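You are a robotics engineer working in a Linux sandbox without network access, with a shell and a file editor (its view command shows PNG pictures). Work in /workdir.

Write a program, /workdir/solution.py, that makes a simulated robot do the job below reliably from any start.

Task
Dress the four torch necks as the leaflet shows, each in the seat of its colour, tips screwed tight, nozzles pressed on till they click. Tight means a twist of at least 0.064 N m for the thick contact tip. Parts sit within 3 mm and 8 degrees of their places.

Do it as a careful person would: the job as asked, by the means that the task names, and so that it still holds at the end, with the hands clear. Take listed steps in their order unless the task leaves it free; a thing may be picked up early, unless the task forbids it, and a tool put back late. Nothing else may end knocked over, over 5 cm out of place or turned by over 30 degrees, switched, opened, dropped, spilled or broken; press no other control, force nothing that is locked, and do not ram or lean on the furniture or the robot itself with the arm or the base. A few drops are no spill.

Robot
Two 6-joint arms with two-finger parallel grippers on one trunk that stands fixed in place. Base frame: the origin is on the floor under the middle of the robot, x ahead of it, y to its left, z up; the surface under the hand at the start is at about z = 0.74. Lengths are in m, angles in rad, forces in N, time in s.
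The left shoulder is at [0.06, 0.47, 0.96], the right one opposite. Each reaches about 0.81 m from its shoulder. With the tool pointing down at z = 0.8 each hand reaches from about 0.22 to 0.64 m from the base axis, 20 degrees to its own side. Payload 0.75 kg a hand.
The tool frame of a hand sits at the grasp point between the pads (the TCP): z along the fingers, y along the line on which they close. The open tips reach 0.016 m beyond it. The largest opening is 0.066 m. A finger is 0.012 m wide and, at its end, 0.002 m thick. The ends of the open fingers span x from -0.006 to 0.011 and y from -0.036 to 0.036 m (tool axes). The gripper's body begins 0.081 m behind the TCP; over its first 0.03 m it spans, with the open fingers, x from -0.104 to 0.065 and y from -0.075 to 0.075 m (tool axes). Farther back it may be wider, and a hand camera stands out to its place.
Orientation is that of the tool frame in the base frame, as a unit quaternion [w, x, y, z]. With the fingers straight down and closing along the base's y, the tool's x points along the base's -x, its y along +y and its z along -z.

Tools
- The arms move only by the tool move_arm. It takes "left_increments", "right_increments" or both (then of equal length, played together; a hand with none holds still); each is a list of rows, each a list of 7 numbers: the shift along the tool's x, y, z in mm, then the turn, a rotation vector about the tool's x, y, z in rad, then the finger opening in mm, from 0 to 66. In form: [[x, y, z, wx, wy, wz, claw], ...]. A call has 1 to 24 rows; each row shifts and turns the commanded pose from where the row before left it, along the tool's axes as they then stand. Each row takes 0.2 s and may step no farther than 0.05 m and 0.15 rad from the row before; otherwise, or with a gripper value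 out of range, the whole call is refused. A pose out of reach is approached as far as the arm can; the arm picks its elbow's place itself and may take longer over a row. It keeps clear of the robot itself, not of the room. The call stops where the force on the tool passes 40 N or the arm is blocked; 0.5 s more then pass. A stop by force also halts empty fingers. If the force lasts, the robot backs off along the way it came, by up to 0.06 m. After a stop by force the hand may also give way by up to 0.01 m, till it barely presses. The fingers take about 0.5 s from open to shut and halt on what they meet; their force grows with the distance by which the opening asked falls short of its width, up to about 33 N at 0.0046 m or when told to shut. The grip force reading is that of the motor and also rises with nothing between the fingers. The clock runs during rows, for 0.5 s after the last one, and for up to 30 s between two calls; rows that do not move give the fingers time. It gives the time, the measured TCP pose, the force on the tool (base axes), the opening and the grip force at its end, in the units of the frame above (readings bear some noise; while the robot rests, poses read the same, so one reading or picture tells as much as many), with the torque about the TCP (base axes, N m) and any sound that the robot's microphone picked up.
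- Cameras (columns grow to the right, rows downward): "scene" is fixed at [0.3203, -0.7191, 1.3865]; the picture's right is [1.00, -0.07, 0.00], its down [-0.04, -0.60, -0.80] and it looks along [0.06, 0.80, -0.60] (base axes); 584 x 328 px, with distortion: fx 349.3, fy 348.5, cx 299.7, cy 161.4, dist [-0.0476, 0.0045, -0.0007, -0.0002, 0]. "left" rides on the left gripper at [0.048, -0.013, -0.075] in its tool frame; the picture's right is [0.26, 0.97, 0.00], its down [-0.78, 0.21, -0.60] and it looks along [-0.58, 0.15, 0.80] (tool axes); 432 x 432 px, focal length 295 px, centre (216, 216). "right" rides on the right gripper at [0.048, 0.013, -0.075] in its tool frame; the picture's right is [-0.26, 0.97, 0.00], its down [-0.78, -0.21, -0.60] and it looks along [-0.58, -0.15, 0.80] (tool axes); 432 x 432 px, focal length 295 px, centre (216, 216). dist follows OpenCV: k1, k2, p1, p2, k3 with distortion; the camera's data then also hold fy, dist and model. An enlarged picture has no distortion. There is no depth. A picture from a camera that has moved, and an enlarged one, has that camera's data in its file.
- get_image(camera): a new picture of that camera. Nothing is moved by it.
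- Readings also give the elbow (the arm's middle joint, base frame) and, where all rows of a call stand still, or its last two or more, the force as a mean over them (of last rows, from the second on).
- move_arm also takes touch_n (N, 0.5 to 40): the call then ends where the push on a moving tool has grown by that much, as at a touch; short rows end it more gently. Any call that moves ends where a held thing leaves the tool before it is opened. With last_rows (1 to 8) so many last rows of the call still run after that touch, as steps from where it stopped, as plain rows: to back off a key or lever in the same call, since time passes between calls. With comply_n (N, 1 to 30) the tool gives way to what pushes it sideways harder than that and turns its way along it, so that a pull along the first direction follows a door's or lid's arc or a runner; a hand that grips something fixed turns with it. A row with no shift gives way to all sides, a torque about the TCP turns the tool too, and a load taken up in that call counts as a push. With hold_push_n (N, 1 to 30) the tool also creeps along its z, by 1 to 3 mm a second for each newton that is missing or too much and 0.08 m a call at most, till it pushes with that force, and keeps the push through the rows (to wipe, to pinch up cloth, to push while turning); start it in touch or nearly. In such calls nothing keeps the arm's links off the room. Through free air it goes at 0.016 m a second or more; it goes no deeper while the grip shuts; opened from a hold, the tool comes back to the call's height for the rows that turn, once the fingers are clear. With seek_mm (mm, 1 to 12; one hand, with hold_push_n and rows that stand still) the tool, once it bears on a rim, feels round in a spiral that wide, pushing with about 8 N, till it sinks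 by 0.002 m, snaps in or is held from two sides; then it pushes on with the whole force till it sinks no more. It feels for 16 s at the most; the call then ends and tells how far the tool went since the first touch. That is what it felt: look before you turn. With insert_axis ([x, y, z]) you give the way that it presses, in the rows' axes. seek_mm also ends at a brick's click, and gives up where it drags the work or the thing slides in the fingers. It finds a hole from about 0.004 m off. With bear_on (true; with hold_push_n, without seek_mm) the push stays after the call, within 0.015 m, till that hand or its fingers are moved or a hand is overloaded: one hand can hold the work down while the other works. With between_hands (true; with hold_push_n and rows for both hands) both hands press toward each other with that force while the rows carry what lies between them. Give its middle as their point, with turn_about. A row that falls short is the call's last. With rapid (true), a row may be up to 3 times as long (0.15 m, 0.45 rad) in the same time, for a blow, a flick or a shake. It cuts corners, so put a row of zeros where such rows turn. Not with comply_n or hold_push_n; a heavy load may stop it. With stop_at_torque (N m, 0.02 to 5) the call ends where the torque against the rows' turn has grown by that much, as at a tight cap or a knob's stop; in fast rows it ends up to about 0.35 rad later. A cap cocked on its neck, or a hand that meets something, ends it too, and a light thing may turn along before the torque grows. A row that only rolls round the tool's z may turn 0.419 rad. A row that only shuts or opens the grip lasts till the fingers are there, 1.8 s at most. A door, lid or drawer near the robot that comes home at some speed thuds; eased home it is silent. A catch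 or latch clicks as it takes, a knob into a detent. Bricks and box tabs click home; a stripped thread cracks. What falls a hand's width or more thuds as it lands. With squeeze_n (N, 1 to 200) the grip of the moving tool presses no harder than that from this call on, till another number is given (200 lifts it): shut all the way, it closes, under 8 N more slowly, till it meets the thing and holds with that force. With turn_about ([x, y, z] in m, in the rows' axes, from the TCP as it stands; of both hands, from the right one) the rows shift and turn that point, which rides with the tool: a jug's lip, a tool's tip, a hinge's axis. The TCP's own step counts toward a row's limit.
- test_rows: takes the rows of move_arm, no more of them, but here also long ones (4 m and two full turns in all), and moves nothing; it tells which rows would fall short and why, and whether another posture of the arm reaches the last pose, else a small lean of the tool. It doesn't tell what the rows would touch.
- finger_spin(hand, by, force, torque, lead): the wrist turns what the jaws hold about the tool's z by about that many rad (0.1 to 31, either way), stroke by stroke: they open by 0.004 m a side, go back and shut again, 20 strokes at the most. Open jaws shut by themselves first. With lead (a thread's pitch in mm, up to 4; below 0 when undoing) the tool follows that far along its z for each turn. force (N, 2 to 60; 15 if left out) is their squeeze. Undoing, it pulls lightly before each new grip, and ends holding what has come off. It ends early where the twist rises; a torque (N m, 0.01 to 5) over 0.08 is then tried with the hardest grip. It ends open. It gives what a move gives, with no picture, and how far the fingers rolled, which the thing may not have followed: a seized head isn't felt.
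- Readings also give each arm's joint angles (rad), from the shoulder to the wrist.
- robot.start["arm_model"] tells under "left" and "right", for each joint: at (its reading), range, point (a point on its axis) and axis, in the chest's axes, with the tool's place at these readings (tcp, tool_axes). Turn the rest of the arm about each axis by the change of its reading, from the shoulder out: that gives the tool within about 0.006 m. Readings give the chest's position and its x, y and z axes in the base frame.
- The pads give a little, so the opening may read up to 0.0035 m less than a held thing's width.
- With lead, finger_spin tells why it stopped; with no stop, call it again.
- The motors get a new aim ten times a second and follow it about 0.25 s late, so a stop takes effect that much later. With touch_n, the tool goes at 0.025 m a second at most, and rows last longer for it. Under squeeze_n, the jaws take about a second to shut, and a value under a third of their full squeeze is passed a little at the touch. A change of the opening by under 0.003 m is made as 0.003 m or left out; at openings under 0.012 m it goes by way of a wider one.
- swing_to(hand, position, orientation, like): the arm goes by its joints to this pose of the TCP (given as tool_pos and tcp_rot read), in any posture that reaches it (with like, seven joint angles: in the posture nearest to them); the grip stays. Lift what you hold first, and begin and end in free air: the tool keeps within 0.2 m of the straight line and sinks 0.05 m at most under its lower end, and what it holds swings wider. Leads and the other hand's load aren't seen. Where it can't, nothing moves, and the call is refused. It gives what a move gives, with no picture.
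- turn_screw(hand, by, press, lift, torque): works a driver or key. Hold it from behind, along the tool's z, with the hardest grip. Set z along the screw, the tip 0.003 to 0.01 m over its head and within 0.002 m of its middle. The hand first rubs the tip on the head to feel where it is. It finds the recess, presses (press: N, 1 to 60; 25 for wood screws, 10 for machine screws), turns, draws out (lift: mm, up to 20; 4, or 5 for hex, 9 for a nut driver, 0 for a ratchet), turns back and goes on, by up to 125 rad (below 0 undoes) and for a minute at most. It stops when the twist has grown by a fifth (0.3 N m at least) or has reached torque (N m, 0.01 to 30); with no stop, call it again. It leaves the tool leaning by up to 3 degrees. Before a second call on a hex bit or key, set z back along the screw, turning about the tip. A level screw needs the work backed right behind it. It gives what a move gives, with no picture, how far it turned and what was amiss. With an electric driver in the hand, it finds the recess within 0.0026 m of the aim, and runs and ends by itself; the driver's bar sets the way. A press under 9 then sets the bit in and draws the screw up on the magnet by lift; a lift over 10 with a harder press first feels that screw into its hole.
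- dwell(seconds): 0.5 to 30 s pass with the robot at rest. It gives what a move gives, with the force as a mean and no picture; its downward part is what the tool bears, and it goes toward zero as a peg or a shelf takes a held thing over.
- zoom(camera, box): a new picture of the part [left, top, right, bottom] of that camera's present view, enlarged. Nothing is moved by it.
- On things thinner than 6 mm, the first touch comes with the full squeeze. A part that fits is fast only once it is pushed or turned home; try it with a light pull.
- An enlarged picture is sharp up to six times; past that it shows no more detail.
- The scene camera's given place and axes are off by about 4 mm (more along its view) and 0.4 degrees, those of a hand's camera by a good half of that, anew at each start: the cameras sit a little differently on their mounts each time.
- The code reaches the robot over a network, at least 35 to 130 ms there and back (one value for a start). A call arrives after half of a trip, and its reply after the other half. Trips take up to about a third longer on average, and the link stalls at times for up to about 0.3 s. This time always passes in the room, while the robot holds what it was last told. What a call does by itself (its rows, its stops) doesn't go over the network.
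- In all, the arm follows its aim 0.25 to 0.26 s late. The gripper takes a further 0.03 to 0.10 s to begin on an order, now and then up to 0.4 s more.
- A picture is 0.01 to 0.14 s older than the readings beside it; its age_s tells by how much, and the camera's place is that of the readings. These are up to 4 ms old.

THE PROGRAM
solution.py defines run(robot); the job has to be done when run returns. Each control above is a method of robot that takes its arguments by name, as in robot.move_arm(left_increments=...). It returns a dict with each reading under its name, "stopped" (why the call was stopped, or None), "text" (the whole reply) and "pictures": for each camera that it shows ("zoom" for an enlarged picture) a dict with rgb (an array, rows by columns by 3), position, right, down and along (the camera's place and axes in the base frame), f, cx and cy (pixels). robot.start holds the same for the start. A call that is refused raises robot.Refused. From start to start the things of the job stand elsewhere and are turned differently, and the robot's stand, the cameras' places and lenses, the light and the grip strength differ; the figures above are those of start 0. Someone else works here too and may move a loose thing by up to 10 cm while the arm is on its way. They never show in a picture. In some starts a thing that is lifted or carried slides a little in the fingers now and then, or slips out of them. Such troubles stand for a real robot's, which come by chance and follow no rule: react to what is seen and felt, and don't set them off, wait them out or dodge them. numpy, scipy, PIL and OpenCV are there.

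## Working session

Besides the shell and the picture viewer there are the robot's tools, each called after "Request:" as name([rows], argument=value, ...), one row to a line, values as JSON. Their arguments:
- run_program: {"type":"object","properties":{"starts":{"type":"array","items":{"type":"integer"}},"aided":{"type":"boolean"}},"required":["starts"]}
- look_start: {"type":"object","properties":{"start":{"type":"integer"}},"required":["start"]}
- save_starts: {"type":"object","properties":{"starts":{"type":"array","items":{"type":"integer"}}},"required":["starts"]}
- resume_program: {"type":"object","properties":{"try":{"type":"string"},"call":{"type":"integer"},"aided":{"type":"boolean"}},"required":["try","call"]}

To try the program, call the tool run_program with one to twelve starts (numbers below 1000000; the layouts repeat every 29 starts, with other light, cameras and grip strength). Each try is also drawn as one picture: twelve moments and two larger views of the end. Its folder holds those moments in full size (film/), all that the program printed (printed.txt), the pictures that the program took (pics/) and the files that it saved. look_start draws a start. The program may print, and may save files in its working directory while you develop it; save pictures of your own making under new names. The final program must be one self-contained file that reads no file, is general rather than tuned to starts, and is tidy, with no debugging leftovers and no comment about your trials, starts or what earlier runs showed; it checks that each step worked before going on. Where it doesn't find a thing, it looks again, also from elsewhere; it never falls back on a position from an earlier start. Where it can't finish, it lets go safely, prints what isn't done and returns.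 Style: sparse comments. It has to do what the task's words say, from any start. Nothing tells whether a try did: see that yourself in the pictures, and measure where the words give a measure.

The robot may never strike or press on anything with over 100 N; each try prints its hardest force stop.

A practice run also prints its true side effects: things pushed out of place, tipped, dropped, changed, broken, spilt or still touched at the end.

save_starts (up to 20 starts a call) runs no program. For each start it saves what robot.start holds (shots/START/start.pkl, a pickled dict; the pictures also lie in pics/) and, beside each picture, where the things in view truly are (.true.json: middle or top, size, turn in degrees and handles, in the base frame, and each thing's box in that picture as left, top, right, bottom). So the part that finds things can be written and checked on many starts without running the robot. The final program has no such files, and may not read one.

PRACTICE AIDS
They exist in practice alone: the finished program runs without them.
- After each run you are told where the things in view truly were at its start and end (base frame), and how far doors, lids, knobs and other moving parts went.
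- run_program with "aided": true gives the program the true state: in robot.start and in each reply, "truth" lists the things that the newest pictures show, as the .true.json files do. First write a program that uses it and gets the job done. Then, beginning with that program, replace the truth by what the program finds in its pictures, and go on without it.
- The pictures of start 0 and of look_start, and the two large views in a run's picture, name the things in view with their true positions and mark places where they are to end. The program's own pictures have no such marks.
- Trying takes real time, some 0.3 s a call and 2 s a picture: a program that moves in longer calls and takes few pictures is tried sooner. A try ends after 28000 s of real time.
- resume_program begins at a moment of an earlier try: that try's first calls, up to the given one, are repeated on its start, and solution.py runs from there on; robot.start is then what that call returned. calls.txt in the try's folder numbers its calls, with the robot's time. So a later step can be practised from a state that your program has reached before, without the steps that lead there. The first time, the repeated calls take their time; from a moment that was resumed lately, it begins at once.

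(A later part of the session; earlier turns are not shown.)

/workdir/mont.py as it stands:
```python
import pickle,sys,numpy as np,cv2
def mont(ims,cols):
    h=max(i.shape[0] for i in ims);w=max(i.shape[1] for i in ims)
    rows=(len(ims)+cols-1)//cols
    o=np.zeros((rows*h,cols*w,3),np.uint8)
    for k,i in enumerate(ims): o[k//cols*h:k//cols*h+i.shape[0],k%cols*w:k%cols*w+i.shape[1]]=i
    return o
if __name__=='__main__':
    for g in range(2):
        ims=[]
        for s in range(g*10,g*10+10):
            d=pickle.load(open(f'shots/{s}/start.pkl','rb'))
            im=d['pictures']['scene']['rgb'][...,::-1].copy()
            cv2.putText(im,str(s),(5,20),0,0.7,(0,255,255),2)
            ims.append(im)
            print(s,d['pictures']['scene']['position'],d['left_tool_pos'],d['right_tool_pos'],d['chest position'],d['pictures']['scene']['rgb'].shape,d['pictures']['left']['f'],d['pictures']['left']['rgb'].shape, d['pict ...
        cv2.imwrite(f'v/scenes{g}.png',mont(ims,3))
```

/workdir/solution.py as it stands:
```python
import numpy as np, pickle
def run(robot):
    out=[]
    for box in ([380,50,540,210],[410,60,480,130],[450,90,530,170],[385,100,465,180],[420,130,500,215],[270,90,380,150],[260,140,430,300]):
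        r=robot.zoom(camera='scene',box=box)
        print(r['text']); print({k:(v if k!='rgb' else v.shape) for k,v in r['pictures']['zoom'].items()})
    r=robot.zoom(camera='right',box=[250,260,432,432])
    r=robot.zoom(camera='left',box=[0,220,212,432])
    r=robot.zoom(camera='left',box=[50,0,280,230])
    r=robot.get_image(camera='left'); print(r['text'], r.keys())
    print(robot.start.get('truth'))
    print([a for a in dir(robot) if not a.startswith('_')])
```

View /workdir/v/scenes1.png

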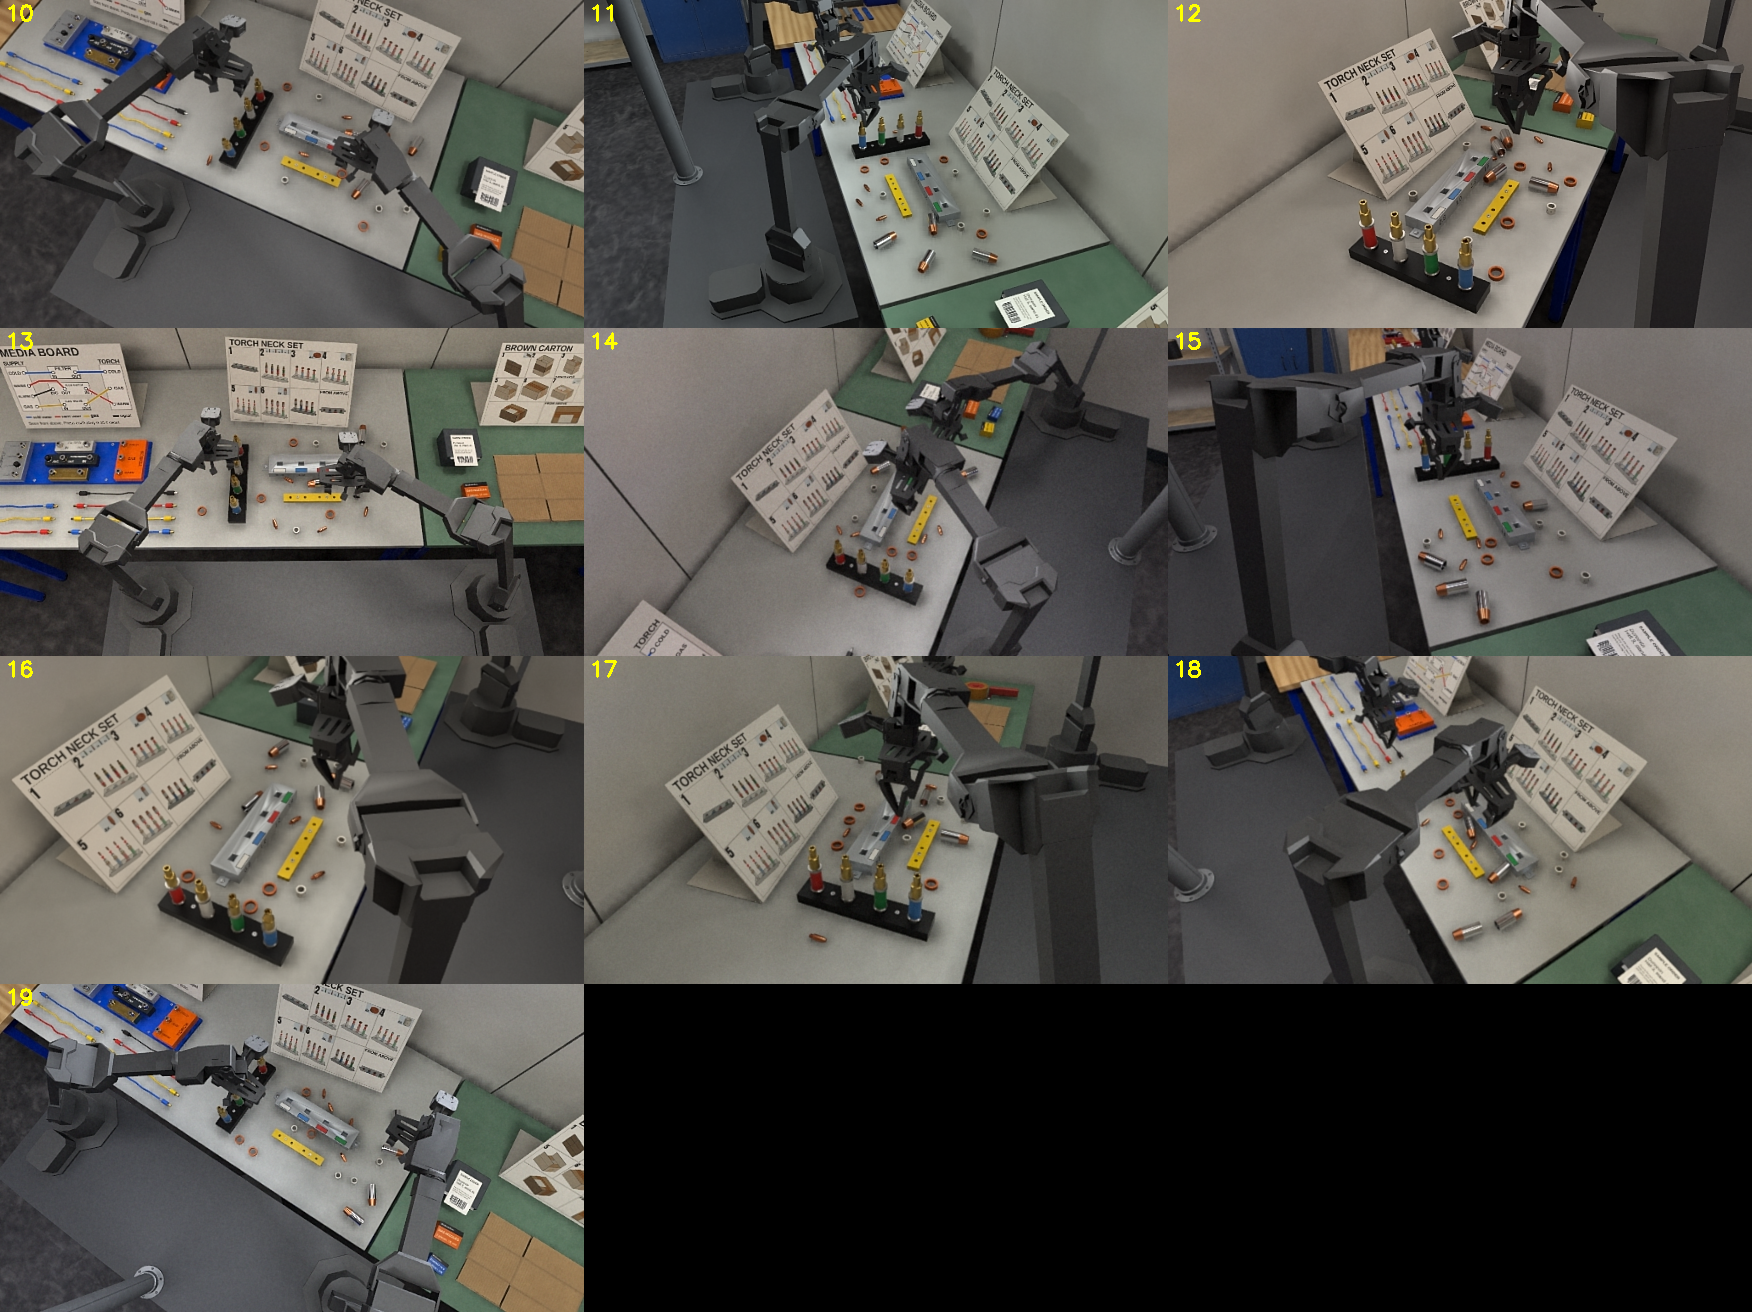

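```bash
cd /workdir; cat > m.py <<'E'
import sys,cv2,glob,os
from mont import mont
out=sys.argv[1];cols=int(sys.argv[2])
ims=[]
for f in sys.argv[3:]:
    im=cv2.imread(f); cv2.putText(im,os.path.basename(f)[:-4],(3,14),0,0.5,(0,255,255),1); ims.append(im)
cv2.imwrite(out,mont(ims,cols))
E
python3 m.py v/a.png 3 runs/003_start0/pics/0{01,02,03,04,05,06,07,08,09,10}_zoom.png
python3 - <<'E'
import json,glob
for s in range(20):
    T={}
    for c in ('scene','left','right'):
        for t in json.load(open(f'/workdir/shots/{s}/pics/000_{c}.true.json'))['things']:
            T[(t['name'],tuple(t['centre']))]=t
    print(s)
    names=sorted(set(k[0] for k in T))
    for n in names:
        print('   ',n,[ (k[1][0],k[1][1],k[1][2],T[k]['tilt']) for k in T if k[0]==n], [T[k]['size'] for k in T if k[0]==n][0]) if s<6 or 'red' in n else None
E
```

```text
0
    blue torch neck [(0.36, 0.265, 0.811, 0)] [0.028, 0.028, 0.134]
    gas diffuser [(0.594, -0.113, 0.749, 0), (0.351, 0.038, 0.749, 0), (0.455, 0.087, 0.749, 0), (0.643, -0.193, 0.749, 0)] [0.02, 0.02, 0.019]
    green torch neck [(0.43, 0.265, 0.811, 0)] [0.028, 0.028, 0.134]
    insulator ring [(0.629, 0.141, 0.745, 0), (0.316, -0.09, 0.745, 0), (0.355, -0.016, 0.745, 0), (0.408, 0.147, 0.745, 0)] [0.03, 0.03, 0.01]
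    red torch neck [(0.57, 0.265, 0.811, 0)] [0.028, 0.028, 0.134]
    thick contact tip [(0.647, -0.102, 0.746, 90), (0.291, -0.023, 0.746, 90)] [0.012, 0.012, 0.034]
    white torch neck [(0.5, 0.265, 0.811, 0)] [0.028, 0.028, 0.134]
    wide gas nozzle [(0.537, -0.258, 0.754, 90), (0.338, -0.29, 0.754, 90)] [0.028, 0.028, 0.067]
1
    blue torch neck [(0.36, 0.215, 0.811, 0)] [0.028, 0.028, 0.134]
    gas diffuser [(0.44, -0.28, 0.749, 0), (0.697, -0.266, 0.749, 0), (0.386, -0.167, 0.749, 0), (0.277, -0.351, 0.749, 0)] [0.02, 0.02, 0.019]
    green torch neck [(0.43, 0.215, 0.811, 0)] [0.028, 0.028, 0.134]
    insulator ring [(0.597, 0.022, 0.745, 0), (0.618, -0.08, 0.745, 0), (0.454, 0.078, 0.745, 0), (0.352, -0.271, 0.745, 0)] [0.03, 0.03, 0.01]
    red torch neck [(0.57, 0.215, 0.811, 0)] [0.028, 0.028, 0.134]
    thick contact tip [(0.344, 0.281, 0.746, 90), (0.412, 0.285, 0.746, 90)] [0.012, 0.012, 0.034]
    white torch neck [(0.5, 0.215, 0.811, 0)] [0.028, 0.028, 0.134]
    wide gas nozzle [(0.587, -0.143, 0.754, 90), (0.343, 0.094, 0.754, 90)] [0.028, 0.028, 0.067]
2
    blue torch neck [(0.31, 0.265, 0.811, 0)] [0.028, 0.028, 0.134]
    gas diffuser [(0.309, -0.252, 0.749, 0), (0.325, -0.311, 0.749, 0), (0.412, 0.071, 0.749, 0), (0.266, -0.047, 0.749, 0)] [0.02, 0.02, 0.019]
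    green torch neck [(0.38, 0.265, 0.811, 0)] [0.028, 0.028, 0.134]
    insulator ring [(0.294, 0.054, 0.745, 0), (0.415, 0.007, 0.745, 0), (0.432, 0.202, 0.745, 0), (0.265, -0.097, 0.745, 0)] [0.03, 0.03, 0.01]
    red torch neck [(0.52, 0.265, 0.811, 0)] [0.028, 0.028, 0.134]
    thick contact tip [(0.595, 0.282, 0.746, 90), (0.569, -0.208, 0.746, 90)] [0.012, 0.012, 0.034]
    white torch neck [(0.45, 0.265, 0.811, 0)] [0.028, 0.028, 0.134]
    wide gas nozzle [(0.571, -0.047, 0.754, 90), (0.274, -0.183, 0.754, 90)] [0.028, 0.028, 0.067]
3
    blue torch neck [(0.36, 0.265, 0.811, 0)] [0.028, 0.028, 0.134]
    gas diffuser [(0.603, -0.168, 0.749, 0), (0.34, -0.291, 0.749, 0), (0.344, -0.109, 0.749, 0), (0.461, 0.076, 0.749, 0)] [0.02, 0.02, 0.019]
    green torch neck [(0.43, 0.265, 0.811, 0)] [0.028, 0.028, 0.134]
    insulator ring [(0.64, 0.127, 0.745, 0), (0.507, 0.345, 0.745, 0), (0.596, 0.201, 0.745, 0), (0.455, 0.166, 0.745, 0)] [0.03, 0.03, 0.01]
    red torch neck [(0.57, 0.265, 0.811, 0)] [0.028, 0.028, 0.134]
    thick contact tip [(0.328, 0.072, 0.746, 90), (0.291, -0.159, 0.746, 90)] [0.012, 0.012, 0.034]
    white torch neck [(0.5, 0.265, 0.811, 0)] [0.028, 0.028, 0.134]
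    wide gas nozzle [(0.419, -0.147, 0.754, 90), (0.639, -0.227, 0.754, 90)] [0.028, 0.028, 0.067]
4
    blue torch neck [(0.31, 0.115, 0.811, 0)] [0.028, 0.028, 0.134]
    gas diffuser [(0.493, -0.439, 0.749, 0), (0.431, -0.332, 0.749, 0), (0.261, -0.377, 0.749, 0), (0.654, -0.308, 0.749, 0)] [0.02, 0.02, 0.019]
    green torch neck [(0.38, 0.115, 0.811, 0)] [0.028, 0.028, 0.134]
    insulator ring [(0.274, -0.132, 0.745, 0), (0.3, 0.008, 0.745, 0), (0.537, 0.049, 0.745, 0), (0.385, -0.407, 0.745, 0)] [0.03, 0.03, 0.01]
    red torch neck [(0.52, 0.115, 0.811, 0)] [0.028, 0.028, 0.134]
    thick contact tip [(0.525, -0.105, 0.746, 90), (0.485, -0.347, 0.746, 90)] [0.012, 0.012, 0.034]
    white torch neck [(0.45, 0.115, 0.811, 0)] [0.028, 0.028, 0.134]
    wide gas nozzle [(0.565, -0.313, 0.754, 90), (0.533, -0.249, 0.754, 90)] [0.028, 0.028, 0.067]
5
    blue torch neck [(0.31, 0.365, 0.811, 0)] [0.028, 0.028, 0.134]
    gas diffuser [(0.415, 0.057, 0.749, 0), (0.575, 0.151, 0.749, 0), (0.303, 0.209, 0.749, 0), (0.573, 0.193, 0.749, 0)] [0.02, 0.02, 0.019]
    green torch neck [(0.38, 0.365, 0.811, 0)] [0.028, 0.028, 0.134]
    insulator ring [(0.247, 0.103, 0.745, 0), (0.389, 0.289, 0.745, 0), (0.29, -0.02, 0.745, 0), (0.249, 0.257, 0.745, 0)] [0.03, 0.03, 0.01]
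    red torch neck [(0.52, 0.365, 0.811, 0)] [0.028, 0.028, 0.134]
    thick contact tip [(0.58, 0.328, 0.746, 90), (0.588, -0.098, 0.746, 90)] [0.012, 0.012, 0.034]
    white torch neck [(0.45, 0.365, 0.811, 0)] [0.028, 0.028, 0.134]
    wide gas nozzle [(0.558, 0.02, 0.754, 90), (0.462, -0.073, 0.754, 90)] [0.028, 0.028, 0.067]
6
    red torch neck [(0.57, 0.365, 0.811, 0)] [0.028, 0.028, 0.134]
7
    red torch neck [(0.57, 0.265, 0.811, 0)] [0.028, 0.028, 0.134]
8
    red torch neck [(0.57, 0.315, 0.811, 0)] [0.028, 0.028, 0.134]
9
    red torch neck [(0.57, 0.065, 0.811, 0)] [0.028, 0.028, 0.134]
10
    red torch neck [(0.52, 0.365, 0.811, 0)] [0.028, 0.028, 0.134]
11
    red torch neck [(0.57, 0.065, 0.811, 0)] [0.028, 0.028, 0.134]
12
    red torch neck [(0.57, 0.265, 0.811, 0)] [0.028, 0.028, 0.134]
13
    red torch neck [(0.57, 0.265, 0.811, 0)] [0.028, 0.028, 0.134]
14
    red torch neck [(0.52, 0.315, 0.811, 0)] [0.028, 0.028, 0.134]
15
    red torch neck [(0.57, 0.265, 0.811, 0)] [0.028, 0.028, 0.134]
16
    red torch neck [(0.52, 0.315, 0.811, 0)] [0.028, 0.028, 0.134]
17
    red torch neck [(0.52, 0.115, 0.811, 0)] [0.028, 0.028, 0.134]
18
    red torch neck [(0.57, 0.065, 0.811, 0)] [0.028, 0.028, 0.134]
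19
    red torch neck [(0.52, 0.115, 0.811, 0)] [0.028, 0.028, 0.134]
```

View /workdir/v/a.png

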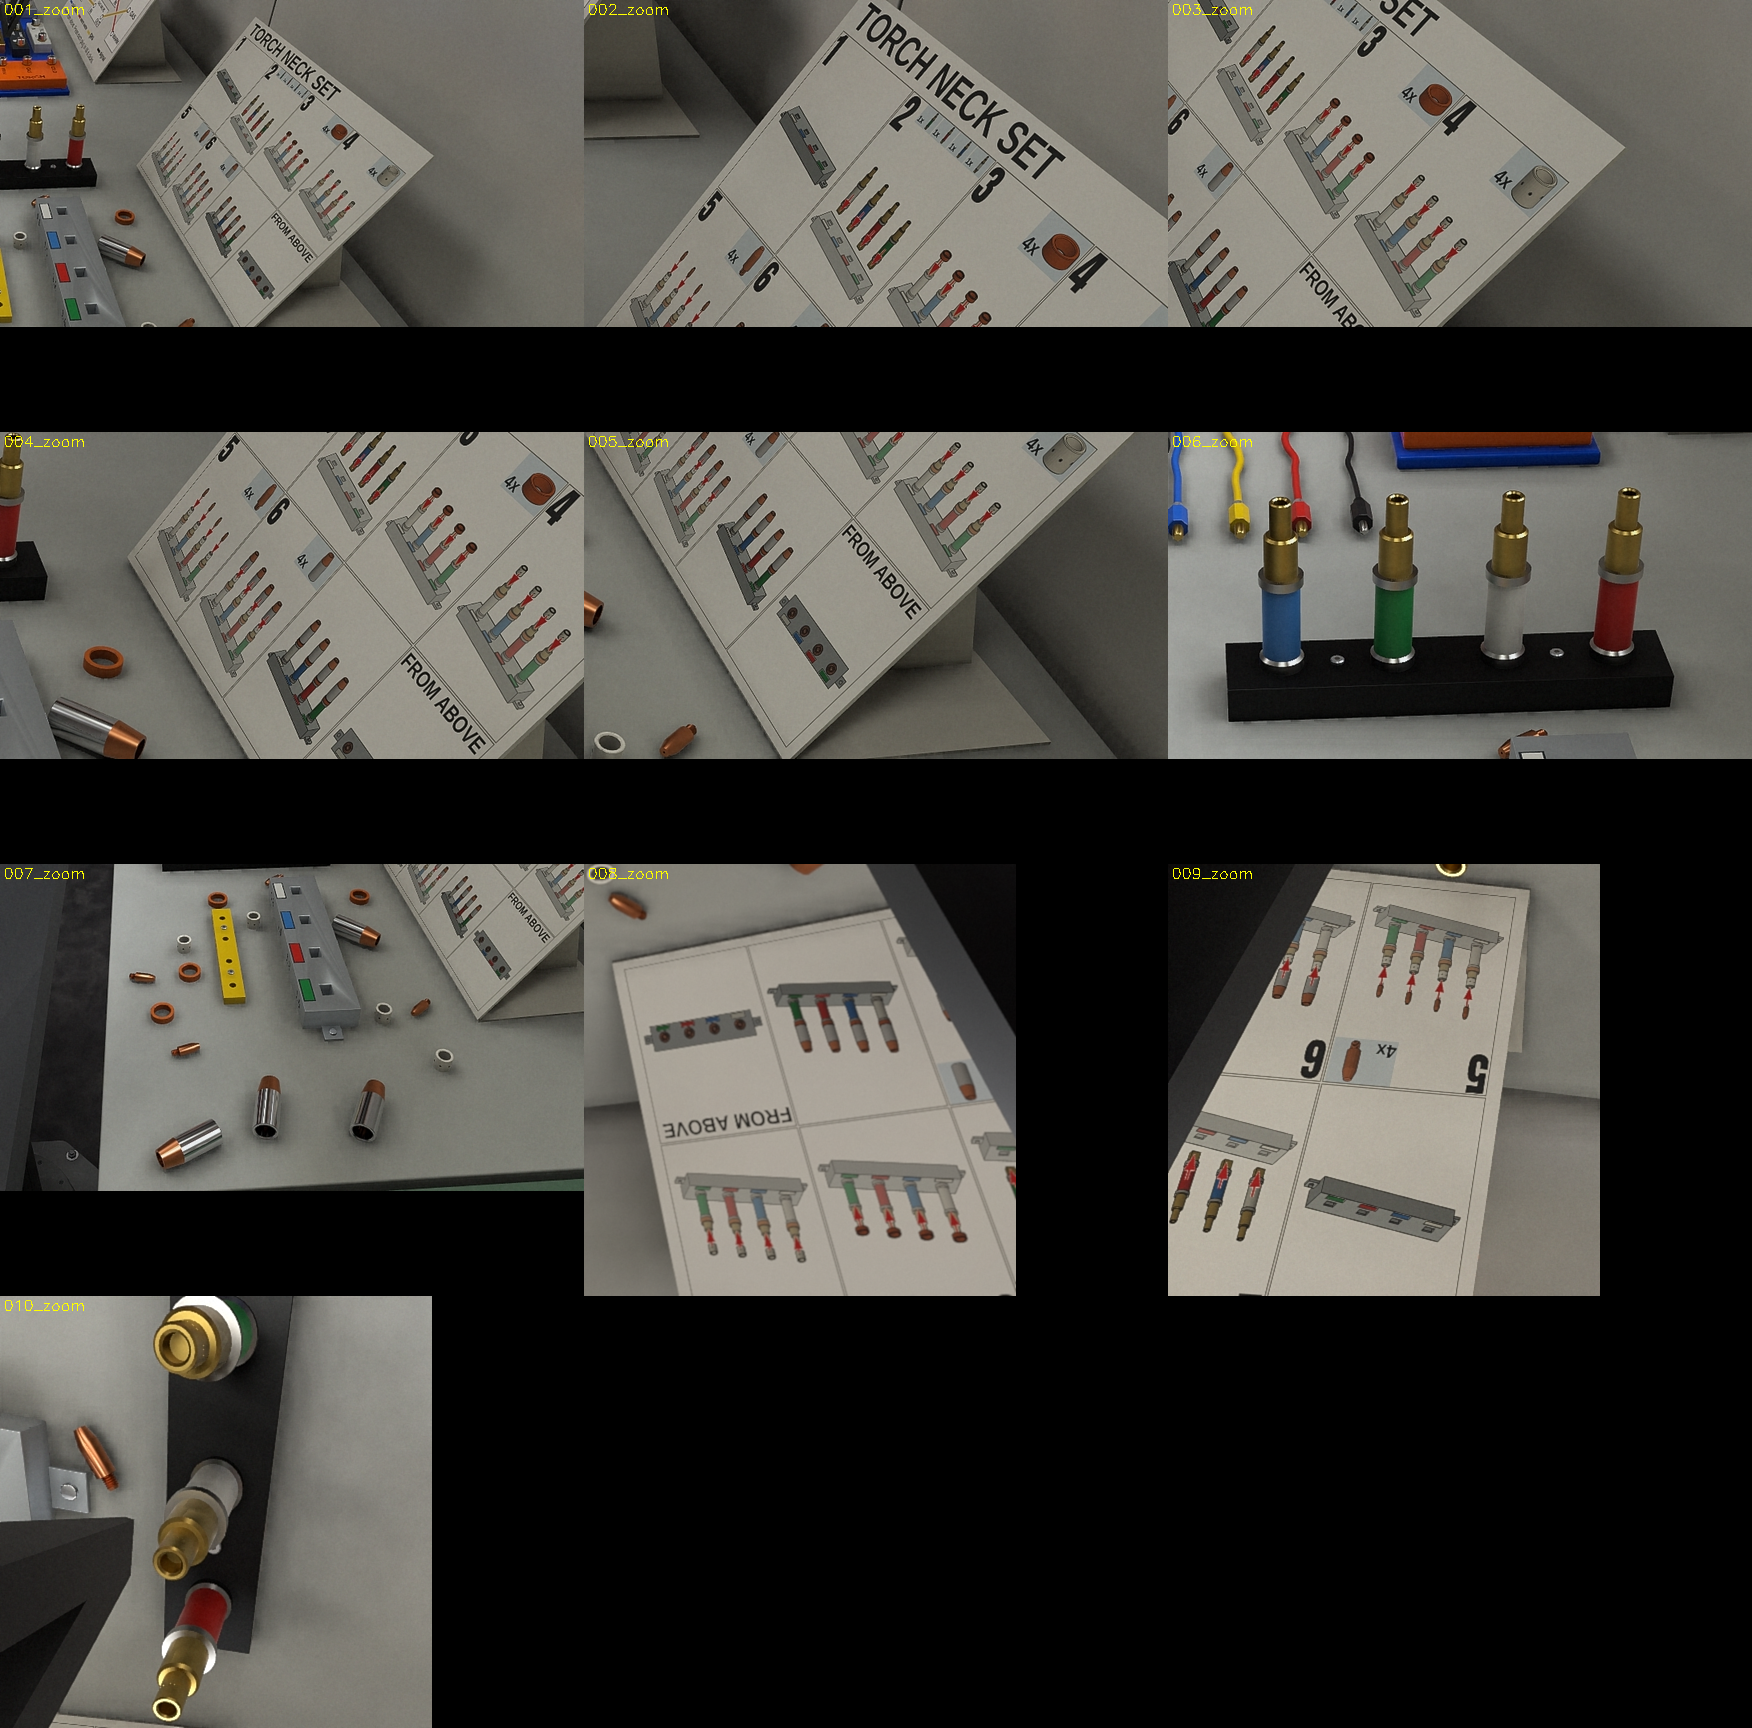

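```bash
cd /workdir; cat > rect.py <<'E'
import pickle,numpy as np,cv2
from mont import mont
def proj(p,X):
    d=X-p['position']; z=d@p['along']; x=d@p['right']/z; y=d@p['down']/z
    if 'dist' in p:
        k1,k2,p1,p2,k3=p['dist']; r2=x*x+y*y; g=1+k1*r2+k2*r2*r2+k3*r2**3
        x,y=x*g+2*p1*x*y+p2*(r2+2*x*x), y*g+p1*(r2+2*y*y)+2*p2*x*y
    return p['f']*x+p['cx'],p.get('fy',p['f'])*y+p['cy']
if __name__=='__main__':
  ims=[]
  for s in [0,2,3,5,7,8,9,11,12,13,16,19]:
    p=pickle.load(open(f'shots/{s}/start.pkl','rb'))['pictures']['scene']
    res=0.0018
    xs=np.arange(0.85,0.15,-res); ys=np.arange(0.5,-0.55,-res)
    X,Y=np.meshgrid(xs,ys,indexing='ij')
    u,v=proj(p,np.stack([X,Y,0*X+0.77],-1))
    im=cv2.remap(p['rgb'][...,::-1].copy(),(u-.5).astype('f4'),(v-.5).astype('f4'),cv2.INTER_CUBIC)
    for sy in (0.47,-0.47):
        cv2.circle(im,(int((0.5-sy)/res),int((0.85-0.06)/res)),int(0.59/res),(0,255,255),1)
    for x in np.arange(.2,.85,.1): cv2.putText(im,'%.1f'%x,(0,int((0.85-x)/res)),0,0.35,(255,255,0),1); cv2.line(im,(0,int((0.85-x)/res)),(20,int((0.85-x)/res)),(255,255,0))
    for y in np.arange(-.5,.5,.1): cv2.putText(im,'%.1f'%y,(int((0.5-y)/res),10),0,0.35,(255,255,0),1); cv2.line(im,(int((0.5-y)/res),0),(int((0.5-y)/res),20),(255,255,0))
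    cv2.putText(im,str(s),(30,40),0,0.7,(0,255,255),2)
    ims.append(im)
  cv2.imwrite('v/a.png',mont(ims,3))
E
python3 rect.py
```

```text
(no output)
```

View /workdir/v/a.png

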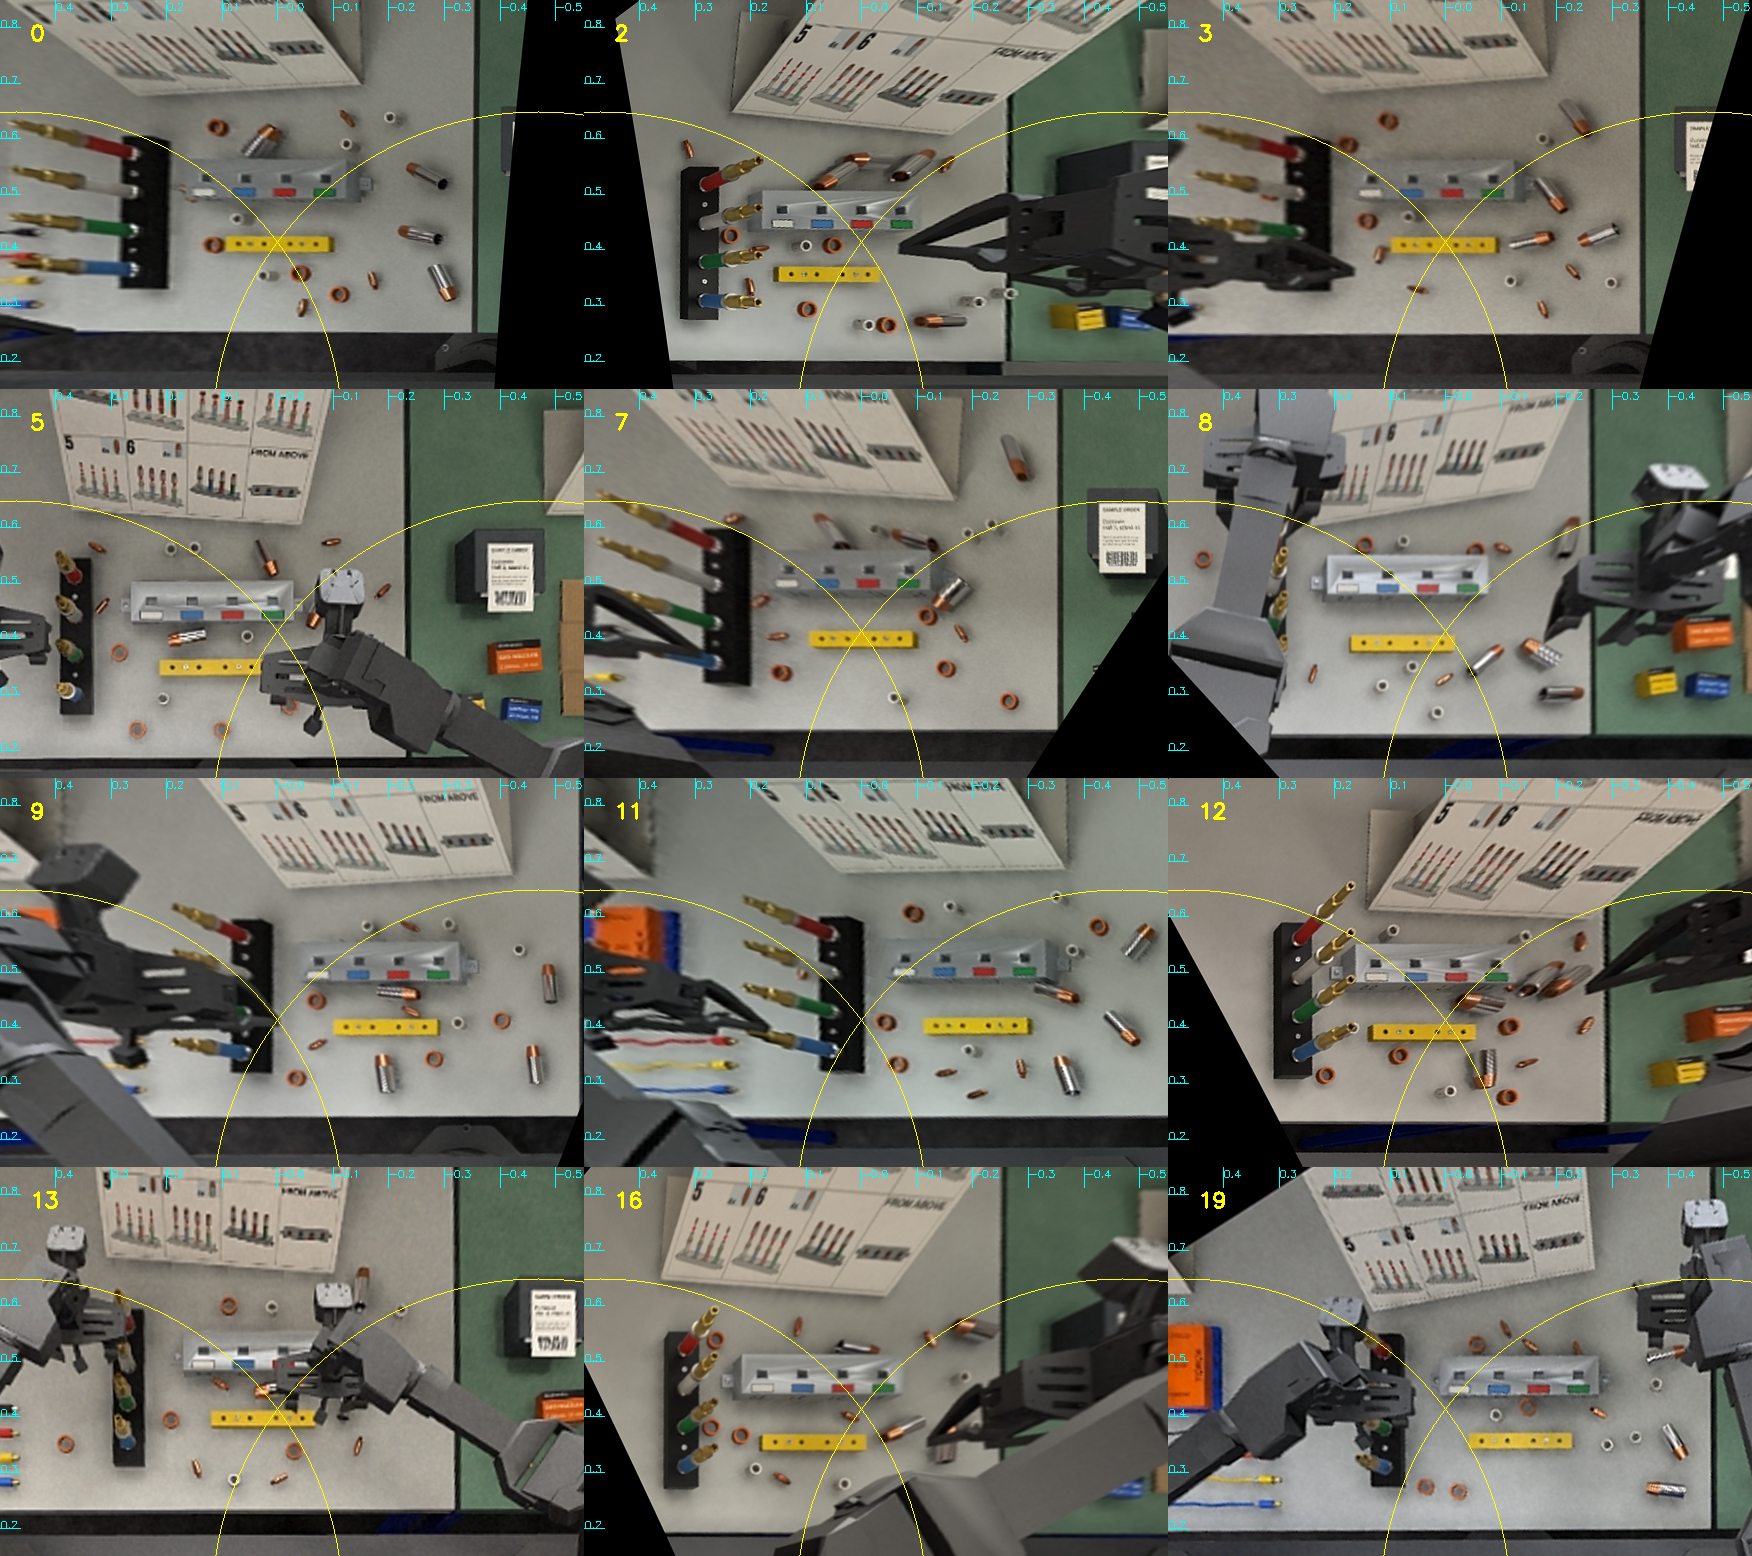

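```bash
cd /workdir; python3 - <<'E'
import pickle,numpy as np
np.set_printoptions(precision=4,suppress=True)
from scipy.spatial.transform import Rotation as Ro
for s in (0,1,5,9):
  d=pickle.load(open(f'shots/{s}/start.pkl','rb'))
  for h in ('left','right'):
    m=d['arm_model'][h]
    P=np.array(m['point']);A=np.array(m['axis']);at=np.array(m['at']);tcp=np.array(m['tcp']);R=np.array(m['tool_axes']).T
    # go to zero config
    for j in range(6,-1,-1):
        if j==2: continue
        r=Ro.from_rotvec(-A[j]/np.linalg.norm(A[j])*at[j]).as_matrix()
        for k in range(j+1,7):
            P[k]=P[j]+r@(P[k]-P[j]);A[k]=r@A[k]
        tcp=P[j]+r@(tcp-P[j]);R=r@R
    print(s,h);
    if s==0: print(np.hstack([P,A]))
    print(tcp,R.ravel())
    p=d['pictures'][h]; q=d[h+'_tcp_rot']; Rt=Ro.from_quat(q,scalar_first=True).as_matrix()
    print(Rt.T@(p['position']-d[h+'_tool_pos']),Rt.T@p['right'],Rt.T@p['down'],Rt.T@p['along'])
E
python3 -c "import cv2,scipy,numpy;print(cv2.__version__,scipy.__version__,numpy.__version__)"; pip list 2>/dev/null | head -40; which gcc g++ cc
```

```text
0 left
[[ 0.06    0.47   -0.0481  0.      0.     -1.    ]
 [ 0.06    0.47   -0.     -0.      1.      0.    ]
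 [ 0.06    0.47   -0.      0.      0.      0.    ]
 [ 0.1195  0.47    0.3    -0.      1.     -0.    ]
 [ 0.1196  0.47    0.5    -0.     -0.     -1.    ]
 [ 0.1195  0.47    0.6     0.      1.     -0.    ]
 [ 0.1195  0.47    0.7048 -0.0001 -0.0001 -1.    ]]
[0.1194 0.47   0.7998] [ 1.      0.0008 -0.0007 -0.0009  1.      0.0001  0.0007 -0.      1.    ]
[ 0.0472 -0.0133 -0.0748] [ 0.257   0.9663 -0.    ] [-0.7761  0.2065 -0.5957] [-0.5758  0.1532  0.8032]
0 right
[[ 0.06   -0.47   -0.048   0.      0.      1.    ]
 [ 0.06   -0.47    0.     -0.0001  1.      0.    ]
 [ 0.06   -0.47    0.      0.      0.      0.    ]
 [ 0.1196 -0.47    0.3    -0.0001  1.      0.    ]
 [ 0.1195 -0.47    0.5    -0.     -0.      1.    ]
 [ 0.1195 -0.47    0.6    -0.0002  1.      0.    ]
 [ 0.1196 -0.47    0.7047 -0.0001 -0.      1.    ]]
[ 0.1195 -0.47    0.7997] [ 1.     -0.001  -0.0009  0.001   1.     -0.0001  0.0009  0.      1.    ]
[ 0.0472  0.0124 -0.0739] [-0.2566  0.9665  0.0015] [-0.7765 -0.2053 -0.5957] [-0.5755 -0.1539  0.8032]
1 left
[0.1194 0.47   0.7998] [ 1.      0.0009 -0.0009 -0.0009  1.     -0.0001  0.0009  0.0001  1.    ]
[ 0.0472 -0.0131 -0.0749] [0.2573 0.9663 0.0016] [-0.7757  0.2075 -0.5961] [-0.5763  0.1523  0.803 ]
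1 right
[ 0.1195 -0.47    0.7997] [ 1.     -0.0008 -0.0008  0.0008  1.      0.0001  0.0009 -0.0001  1.    ]
[ 0.0471  0.0122 -0.0737] [-0.2555  0.9668  0.0004] [-0.7769 -0.2049 -0.5954] [-0.5756 -0.1523  0.8034]
5 left
[0.1195 0.47   0.7997] [ 1.      0.0006 -0.0008 -0.0007  1.     -0.      0.0008  0.0001  1.    ]
[ 0.0485 -0.0126 -0.0748] [0.2543 0.9672 0.0008] [-0.7756  0.2044 -0.5972] [-0.5778  0.1512  0.8021]
5 right
[ 0.1194 -0.47    0.7997] [ 1.     -0.0008 -0.0008  0.0008  1.     -0.      0.0008  0.      1.    ]
[ 0.0483  0.0127 -0.0741] [-0.2576  0.9663  0.0007] [-0.7757 -0.2065 -0.5965] [-0.5762 -0.1541  0.8026]
9 left
[0.1194 0.47   0.7998] [ 1.      0.0009 -0.0008 -0.0009  1.     -0.0001  0.0008  0.      1.    ]
[ 0.0476 -0.0135 -0.0749] [ 0.2577  0.9662 -0.0011] [-0.7757  0.2063 -0.5965] [-0.5761  0.1545  0.8026]
9 right
[ 0.1193 -0.47    0.7997] [ 1.     -0.0011 -0.0009  0.0011  1.     -0.0001  0.0008  0.0001  1.    ]
[ 0.0476  0.0121 -0.0737] [-0.255   0.967  -0.0006] [-0.776  -0.2049 -0.5965] [-0.5769 -0.1516  0.8027]
4.12.0 1.16.1 2.3.5which: no gcc in (/usr/local/sbin:/usr/local/bin:/usr/sbin:/usr/bin:/sbin:/bin)
which: no g++ in (/usr/local/sbin:/usr/local/bin:/usr/sbin:/usr/bin:/sbin:/bin)
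which: no cc in (/usr/local/sbin:/usr/local/bin:/usr/sbin:/usr/bin:/sbin:/bin)
```

```bash
mkdir -p /workdir/src; cd /workdir; cat > src/kin.py <<'E'
import numpy as np
import cv2
from scipy.spatial.transform import Rotation
from scipy.optimize import least_squares

HANDS = ("left", "right")
SIGN = {"left": np.array([-1, 1, 1, -1, 1, -1.0]), "right": np.ones(6)}
SHOULDER = {"left": np.array([0.06, 0.47, 0.96]), "right": np.array([0.06, -0.47, 0.96])}
Q_LOW = np.array([-3.05, -1.81, 0.04, -3.05, -1.83, -3.05])
Q_HIGH = np.array([3.05, 1.22, 3.10, 3.05, 2.19, 3.05])
ELBOW_X, UPPER, FORE, HAND = 0.0595, 0.3, 0.3, 0.1998
EX, EY, EZ = np.eye(3)


def unit(v):
    return np.asarray(v, float) / np.linalg.norm(v)


def rot(v):
    return cv2.Rodrigues(np.asarray(v, float))[0]


def rotvec(R):
    return Rotation.from_matrix(R).as_rotvec()


def ry(a):
    c, s = np.cos(a), np.sin(a)
    return np.array([[c, 0, s], [0, 1, 0], [-s, 0, c]])


def rz(a):
    c, s = np.cos(a), np.sin(a)
    return np.array([[c, -s, 0], [s, c, 0], [0, 0, 1]])


def wrap(a, period=2 * np.pi):
    return (a + period / 2) % period - period / 2


def pose(R=np.eye(3), p=(0, 0, 0)):
    T = np.eye(4)
    T[:3, :3], T[:3, 3] = R, p
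    return T


def inv(T):
    return pose(T[:3, :3].T, -T[:3, :3].T @ T[:3, 3])


def apply(T, X):
    return np.asarray(X) @ T[:3, :3].T + T[:3, 3]


def shifted(T, d):
    return pose(T[:3, :3], T[:3, 3] + d)


def chain(hand, q):
    """Frames after each joint, then the tool frame."""
    R, p, out = rz(q[0]), SHOULDER[hand], []
    out.append((R, p))
    R = R @ ry(q[1])
    out.append((R, p))
    p = p + R @ (ELBOW_X, 0, UPPER)
    R = R @ ry(q[2])
    out.append((R, p))
    p = p + R[:, 2] * FORE
    R = R @ rz(q[3])
    out.append((R, p))
    R = R @ ry(q[4])
    out.append((R, p))
    R = R @ rz(q[5])
    out.append((R, p))
    out.append((R, p + R[:, 2] * HAND))
    return out


def fk(hand, q):
    return pose(*chain(hand, q)[-1])


def ik_all(hand, T, slack=0.004):
    w = T[:3, 3] - T[:3, 2] * HAND - SHOULDER[hand]
    a = np.hypot(ELBOW_X, UPPER)
    d = np.linalg.norm(w)
    if not 0.12 < d < a + FORE - slack:
        return []
    bend = np.pi - np.arccos((a * a + FORE ** 2 - d * d) / (2 * a * FORE))
    lean = np.arctan2(ELBOW_X, UPPER)
    q0 = np.arctan2(w[1], w[0])
    q1 = np.arctan2(np.hypot(w[0], w[1]), w[2]) - np.arctan2(FORE * np.sin(bend), a + FORE * np.cos(bend)) - lean
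    q2 = bend + lean
    W = (rz(q0) @ ry(q1 + q2)).T @ T[:3, :3]
    q3, q4, q5 = np.arctan2(W[1, 2], W[0, 2]), np.arccos(np.clip(W[2, 2], -1, 1)), np.arctan2(W[2, 1], -W[2, 0])
    both = (np.array([q0, q1, q2, q3, q4, q5]), np.array([q0, q1, q2, wrap(q3 + np.pi), -q4, wrap(q5 + np.pi)]))
    return [q for q in both if np.all(q > Q_LOW) and np.all(q < Q_HIGH)]


def ik(hand, T, near, slack=0.004):
    qs = ik_all(hand, T, slack)
    return min(qs, key=lambda q: np.abs(q - near).sum()) if qs else None


def aim(azimuth, tilt, roll=0.0):
    """Tool axes: fingers down, leaned by tilt toward the azimuth, then rolled about their own length."""
    return rz(azimuth) @ ry(np.pi - tilt) @ rz(roll)
E
cat > src/dev.py <<'E'
import pickle, time
np.set_printoptions(precision=4, suppress=True, linewidth=160)
class Dev:
    def __init__(s, robot):
        s.r = robot; s.log = []; s.last = robot.start; s.cmd = {h: s.read(h) for h in HANDS}; s.claw={h:s.last[h+'_opening']*1000 for h in HANDS}
        s.claw={h:min(66,v) for h,v in s.claw.items()}
    def read(s, h):
        return pose(Rotation.from_quat(s.last[h + '_tcp_rot'], scalar_first=True).as_matrix(), s.last[h + '_tool_pos'])
    def q(s, h):
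        return np.delete(s.last[h + '_joint angles'], 2) * SIGN[h]
    def call(s, name, **k):
        r = getattr(s.r, name)(**k)
        if 'clock' in r: s.last = r
        s.log.append((name, k, {a: b for a, b in r.items()}, {a:b for a,b in s.last.items() if a not in('pictures','truth','text')}))
        return r
    def rows(s, h, Ts, claw=None, **k):
        if claw is not None: s.claw[h]=claw
        rows=[]; c=s.cmd[h]
        for T in Ts:
            D=inv(c)@T; rows.append([*(D[:3,3]*1000).tolist(),*rotvec(D[:3,:3]).tolist(),float(s.claw[h])]); c=T
        for i in range(0,len(rows),24):
            r=s.call('move_arm',**{h+'_increments':rows[i:i+24]},**k)
            if r['stopped']: print('STOP',r['stopped']); break
        s.cmd[h]=c
        return r
    def goto(s,h,T,claw=None,extra=1,step=0.04,**k):
        q0=ik(h,s.cmd[h],s.q(h),0); q0=s.q(h) if q0 is None else q0
        q1=ik(h,T,q0); assert q1 is not None,(h,T)
        n=1
        while True:
            Ts=[s.cmd[h]]+[fk(h,q0+(q1-q0)*i/n) for i in range(1,n)]+[T]
            if all(np.linalg.norm(a[:3,3]-b[:3,3])<step and np.linalg.norm(rotvec(a[:3,:3].T@b[:3,:3]))<0.14 for a,b in zip(Ts,Ts[1:])): break
            n+=1
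        return s.rows(h,Ts[1:]+[T]*extra,claw,**k)
    def line(s,h,T,claw=None,extra=1,step=0.02,**k):
        A=s.cmd[h]; w=rotvec(T[:3,:3]@A[:3,:3].T); d=T[:3,3]-A[:3,3]
        n=int(max(np.linalg.norm(d)/step,np.linalg.norm(w)/0.14))+1
        return s.rows(h,[pose(rot(w*i/n)@A[:3,:3],A[:3,3]+d*i/n) for i in range(1,n+1)]+[T]*extra,claw,**k)
    def rep(s,h,tag=''):
        T=s.read(h); C=s.cmd[h]; qc=ik(h,C,s.q(h),0)
        print(tag,h,'t',s.last['clock'],'pos',T[:3,3],'err mm',(T[:3,3]-C[:3,3])*1000,'deg',np.degrees(rotvec(T[:3,:3]@C[:3,:3].T)).round(2),'dq',None if qc is None else np.degrees(s.q(h)-qc).round(2),'F',s.last[h+'_ft_force'],'op',s.last[h+'_opening'],s.last[h+'_grip_force'])
    def save(s):
        pickle.dump((s.r.start,s.log),open('log.pkl','wb'))
E
cat > e1.py <<'E'
def run(robot):
    d=Dev(robot); t0=time.time()
    h='left'
    for i in range(3):
        r=d.rows(h,[d.cmd[h]]*2); d.rep(h,'zero')
    print(r['text'], r.keys(), r.get('pictures',{}).keys())
    d.goto('right',pose(aim(0,0),[0.3,-0.4,1.0])); d.rep('right')
    d.goto(h,pose(aim(-0.7,0.3),[0.42,0.1,0.98])); d.rep(h,'go')
    for i in range(3):
        r=d.rows(h,[d.cmd[h]]*2); d.rep(h,'zero')
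    for ax in (EX,EY,EZ):
        for sg in (1,-1):
            for i in range(5):
                d.rows(h,[shifted(d.cmd[h],ax*sg*0.001)]); d.rep(h,'step %s'%(ax*sg))
    print('real',time.time()-t0)
    d.call('get_image',camera=h)
    d.goto(h,pose(aim(0,0.2),[0.48,0.06,0.98])); d.rep(h,'go')
    d.call('get_image',camera=h)
    d.goto(h,pose(aim(0,0.4),[0.55,0.06,0.98])); d.rep(h,'go')
    d.call('get_image',camera=h)
    for b in ([100,100,330,330],[100,100,215,215],[215,100,330,215],[100,215,215,330],[215,215,330,330]): d.call('zoom',camera=h,box=b)
    d.goto(h,pose(aim(0,-0.3),[0.40,0.1,0.92])); d.rep(h,'go')
    d.call('get_image',camera=h)
    print('real',time.time()-t0)
    d.save()
E
cat src/kin.py src/dev.py e1.py > solution.py
```

```text
(no output)
```

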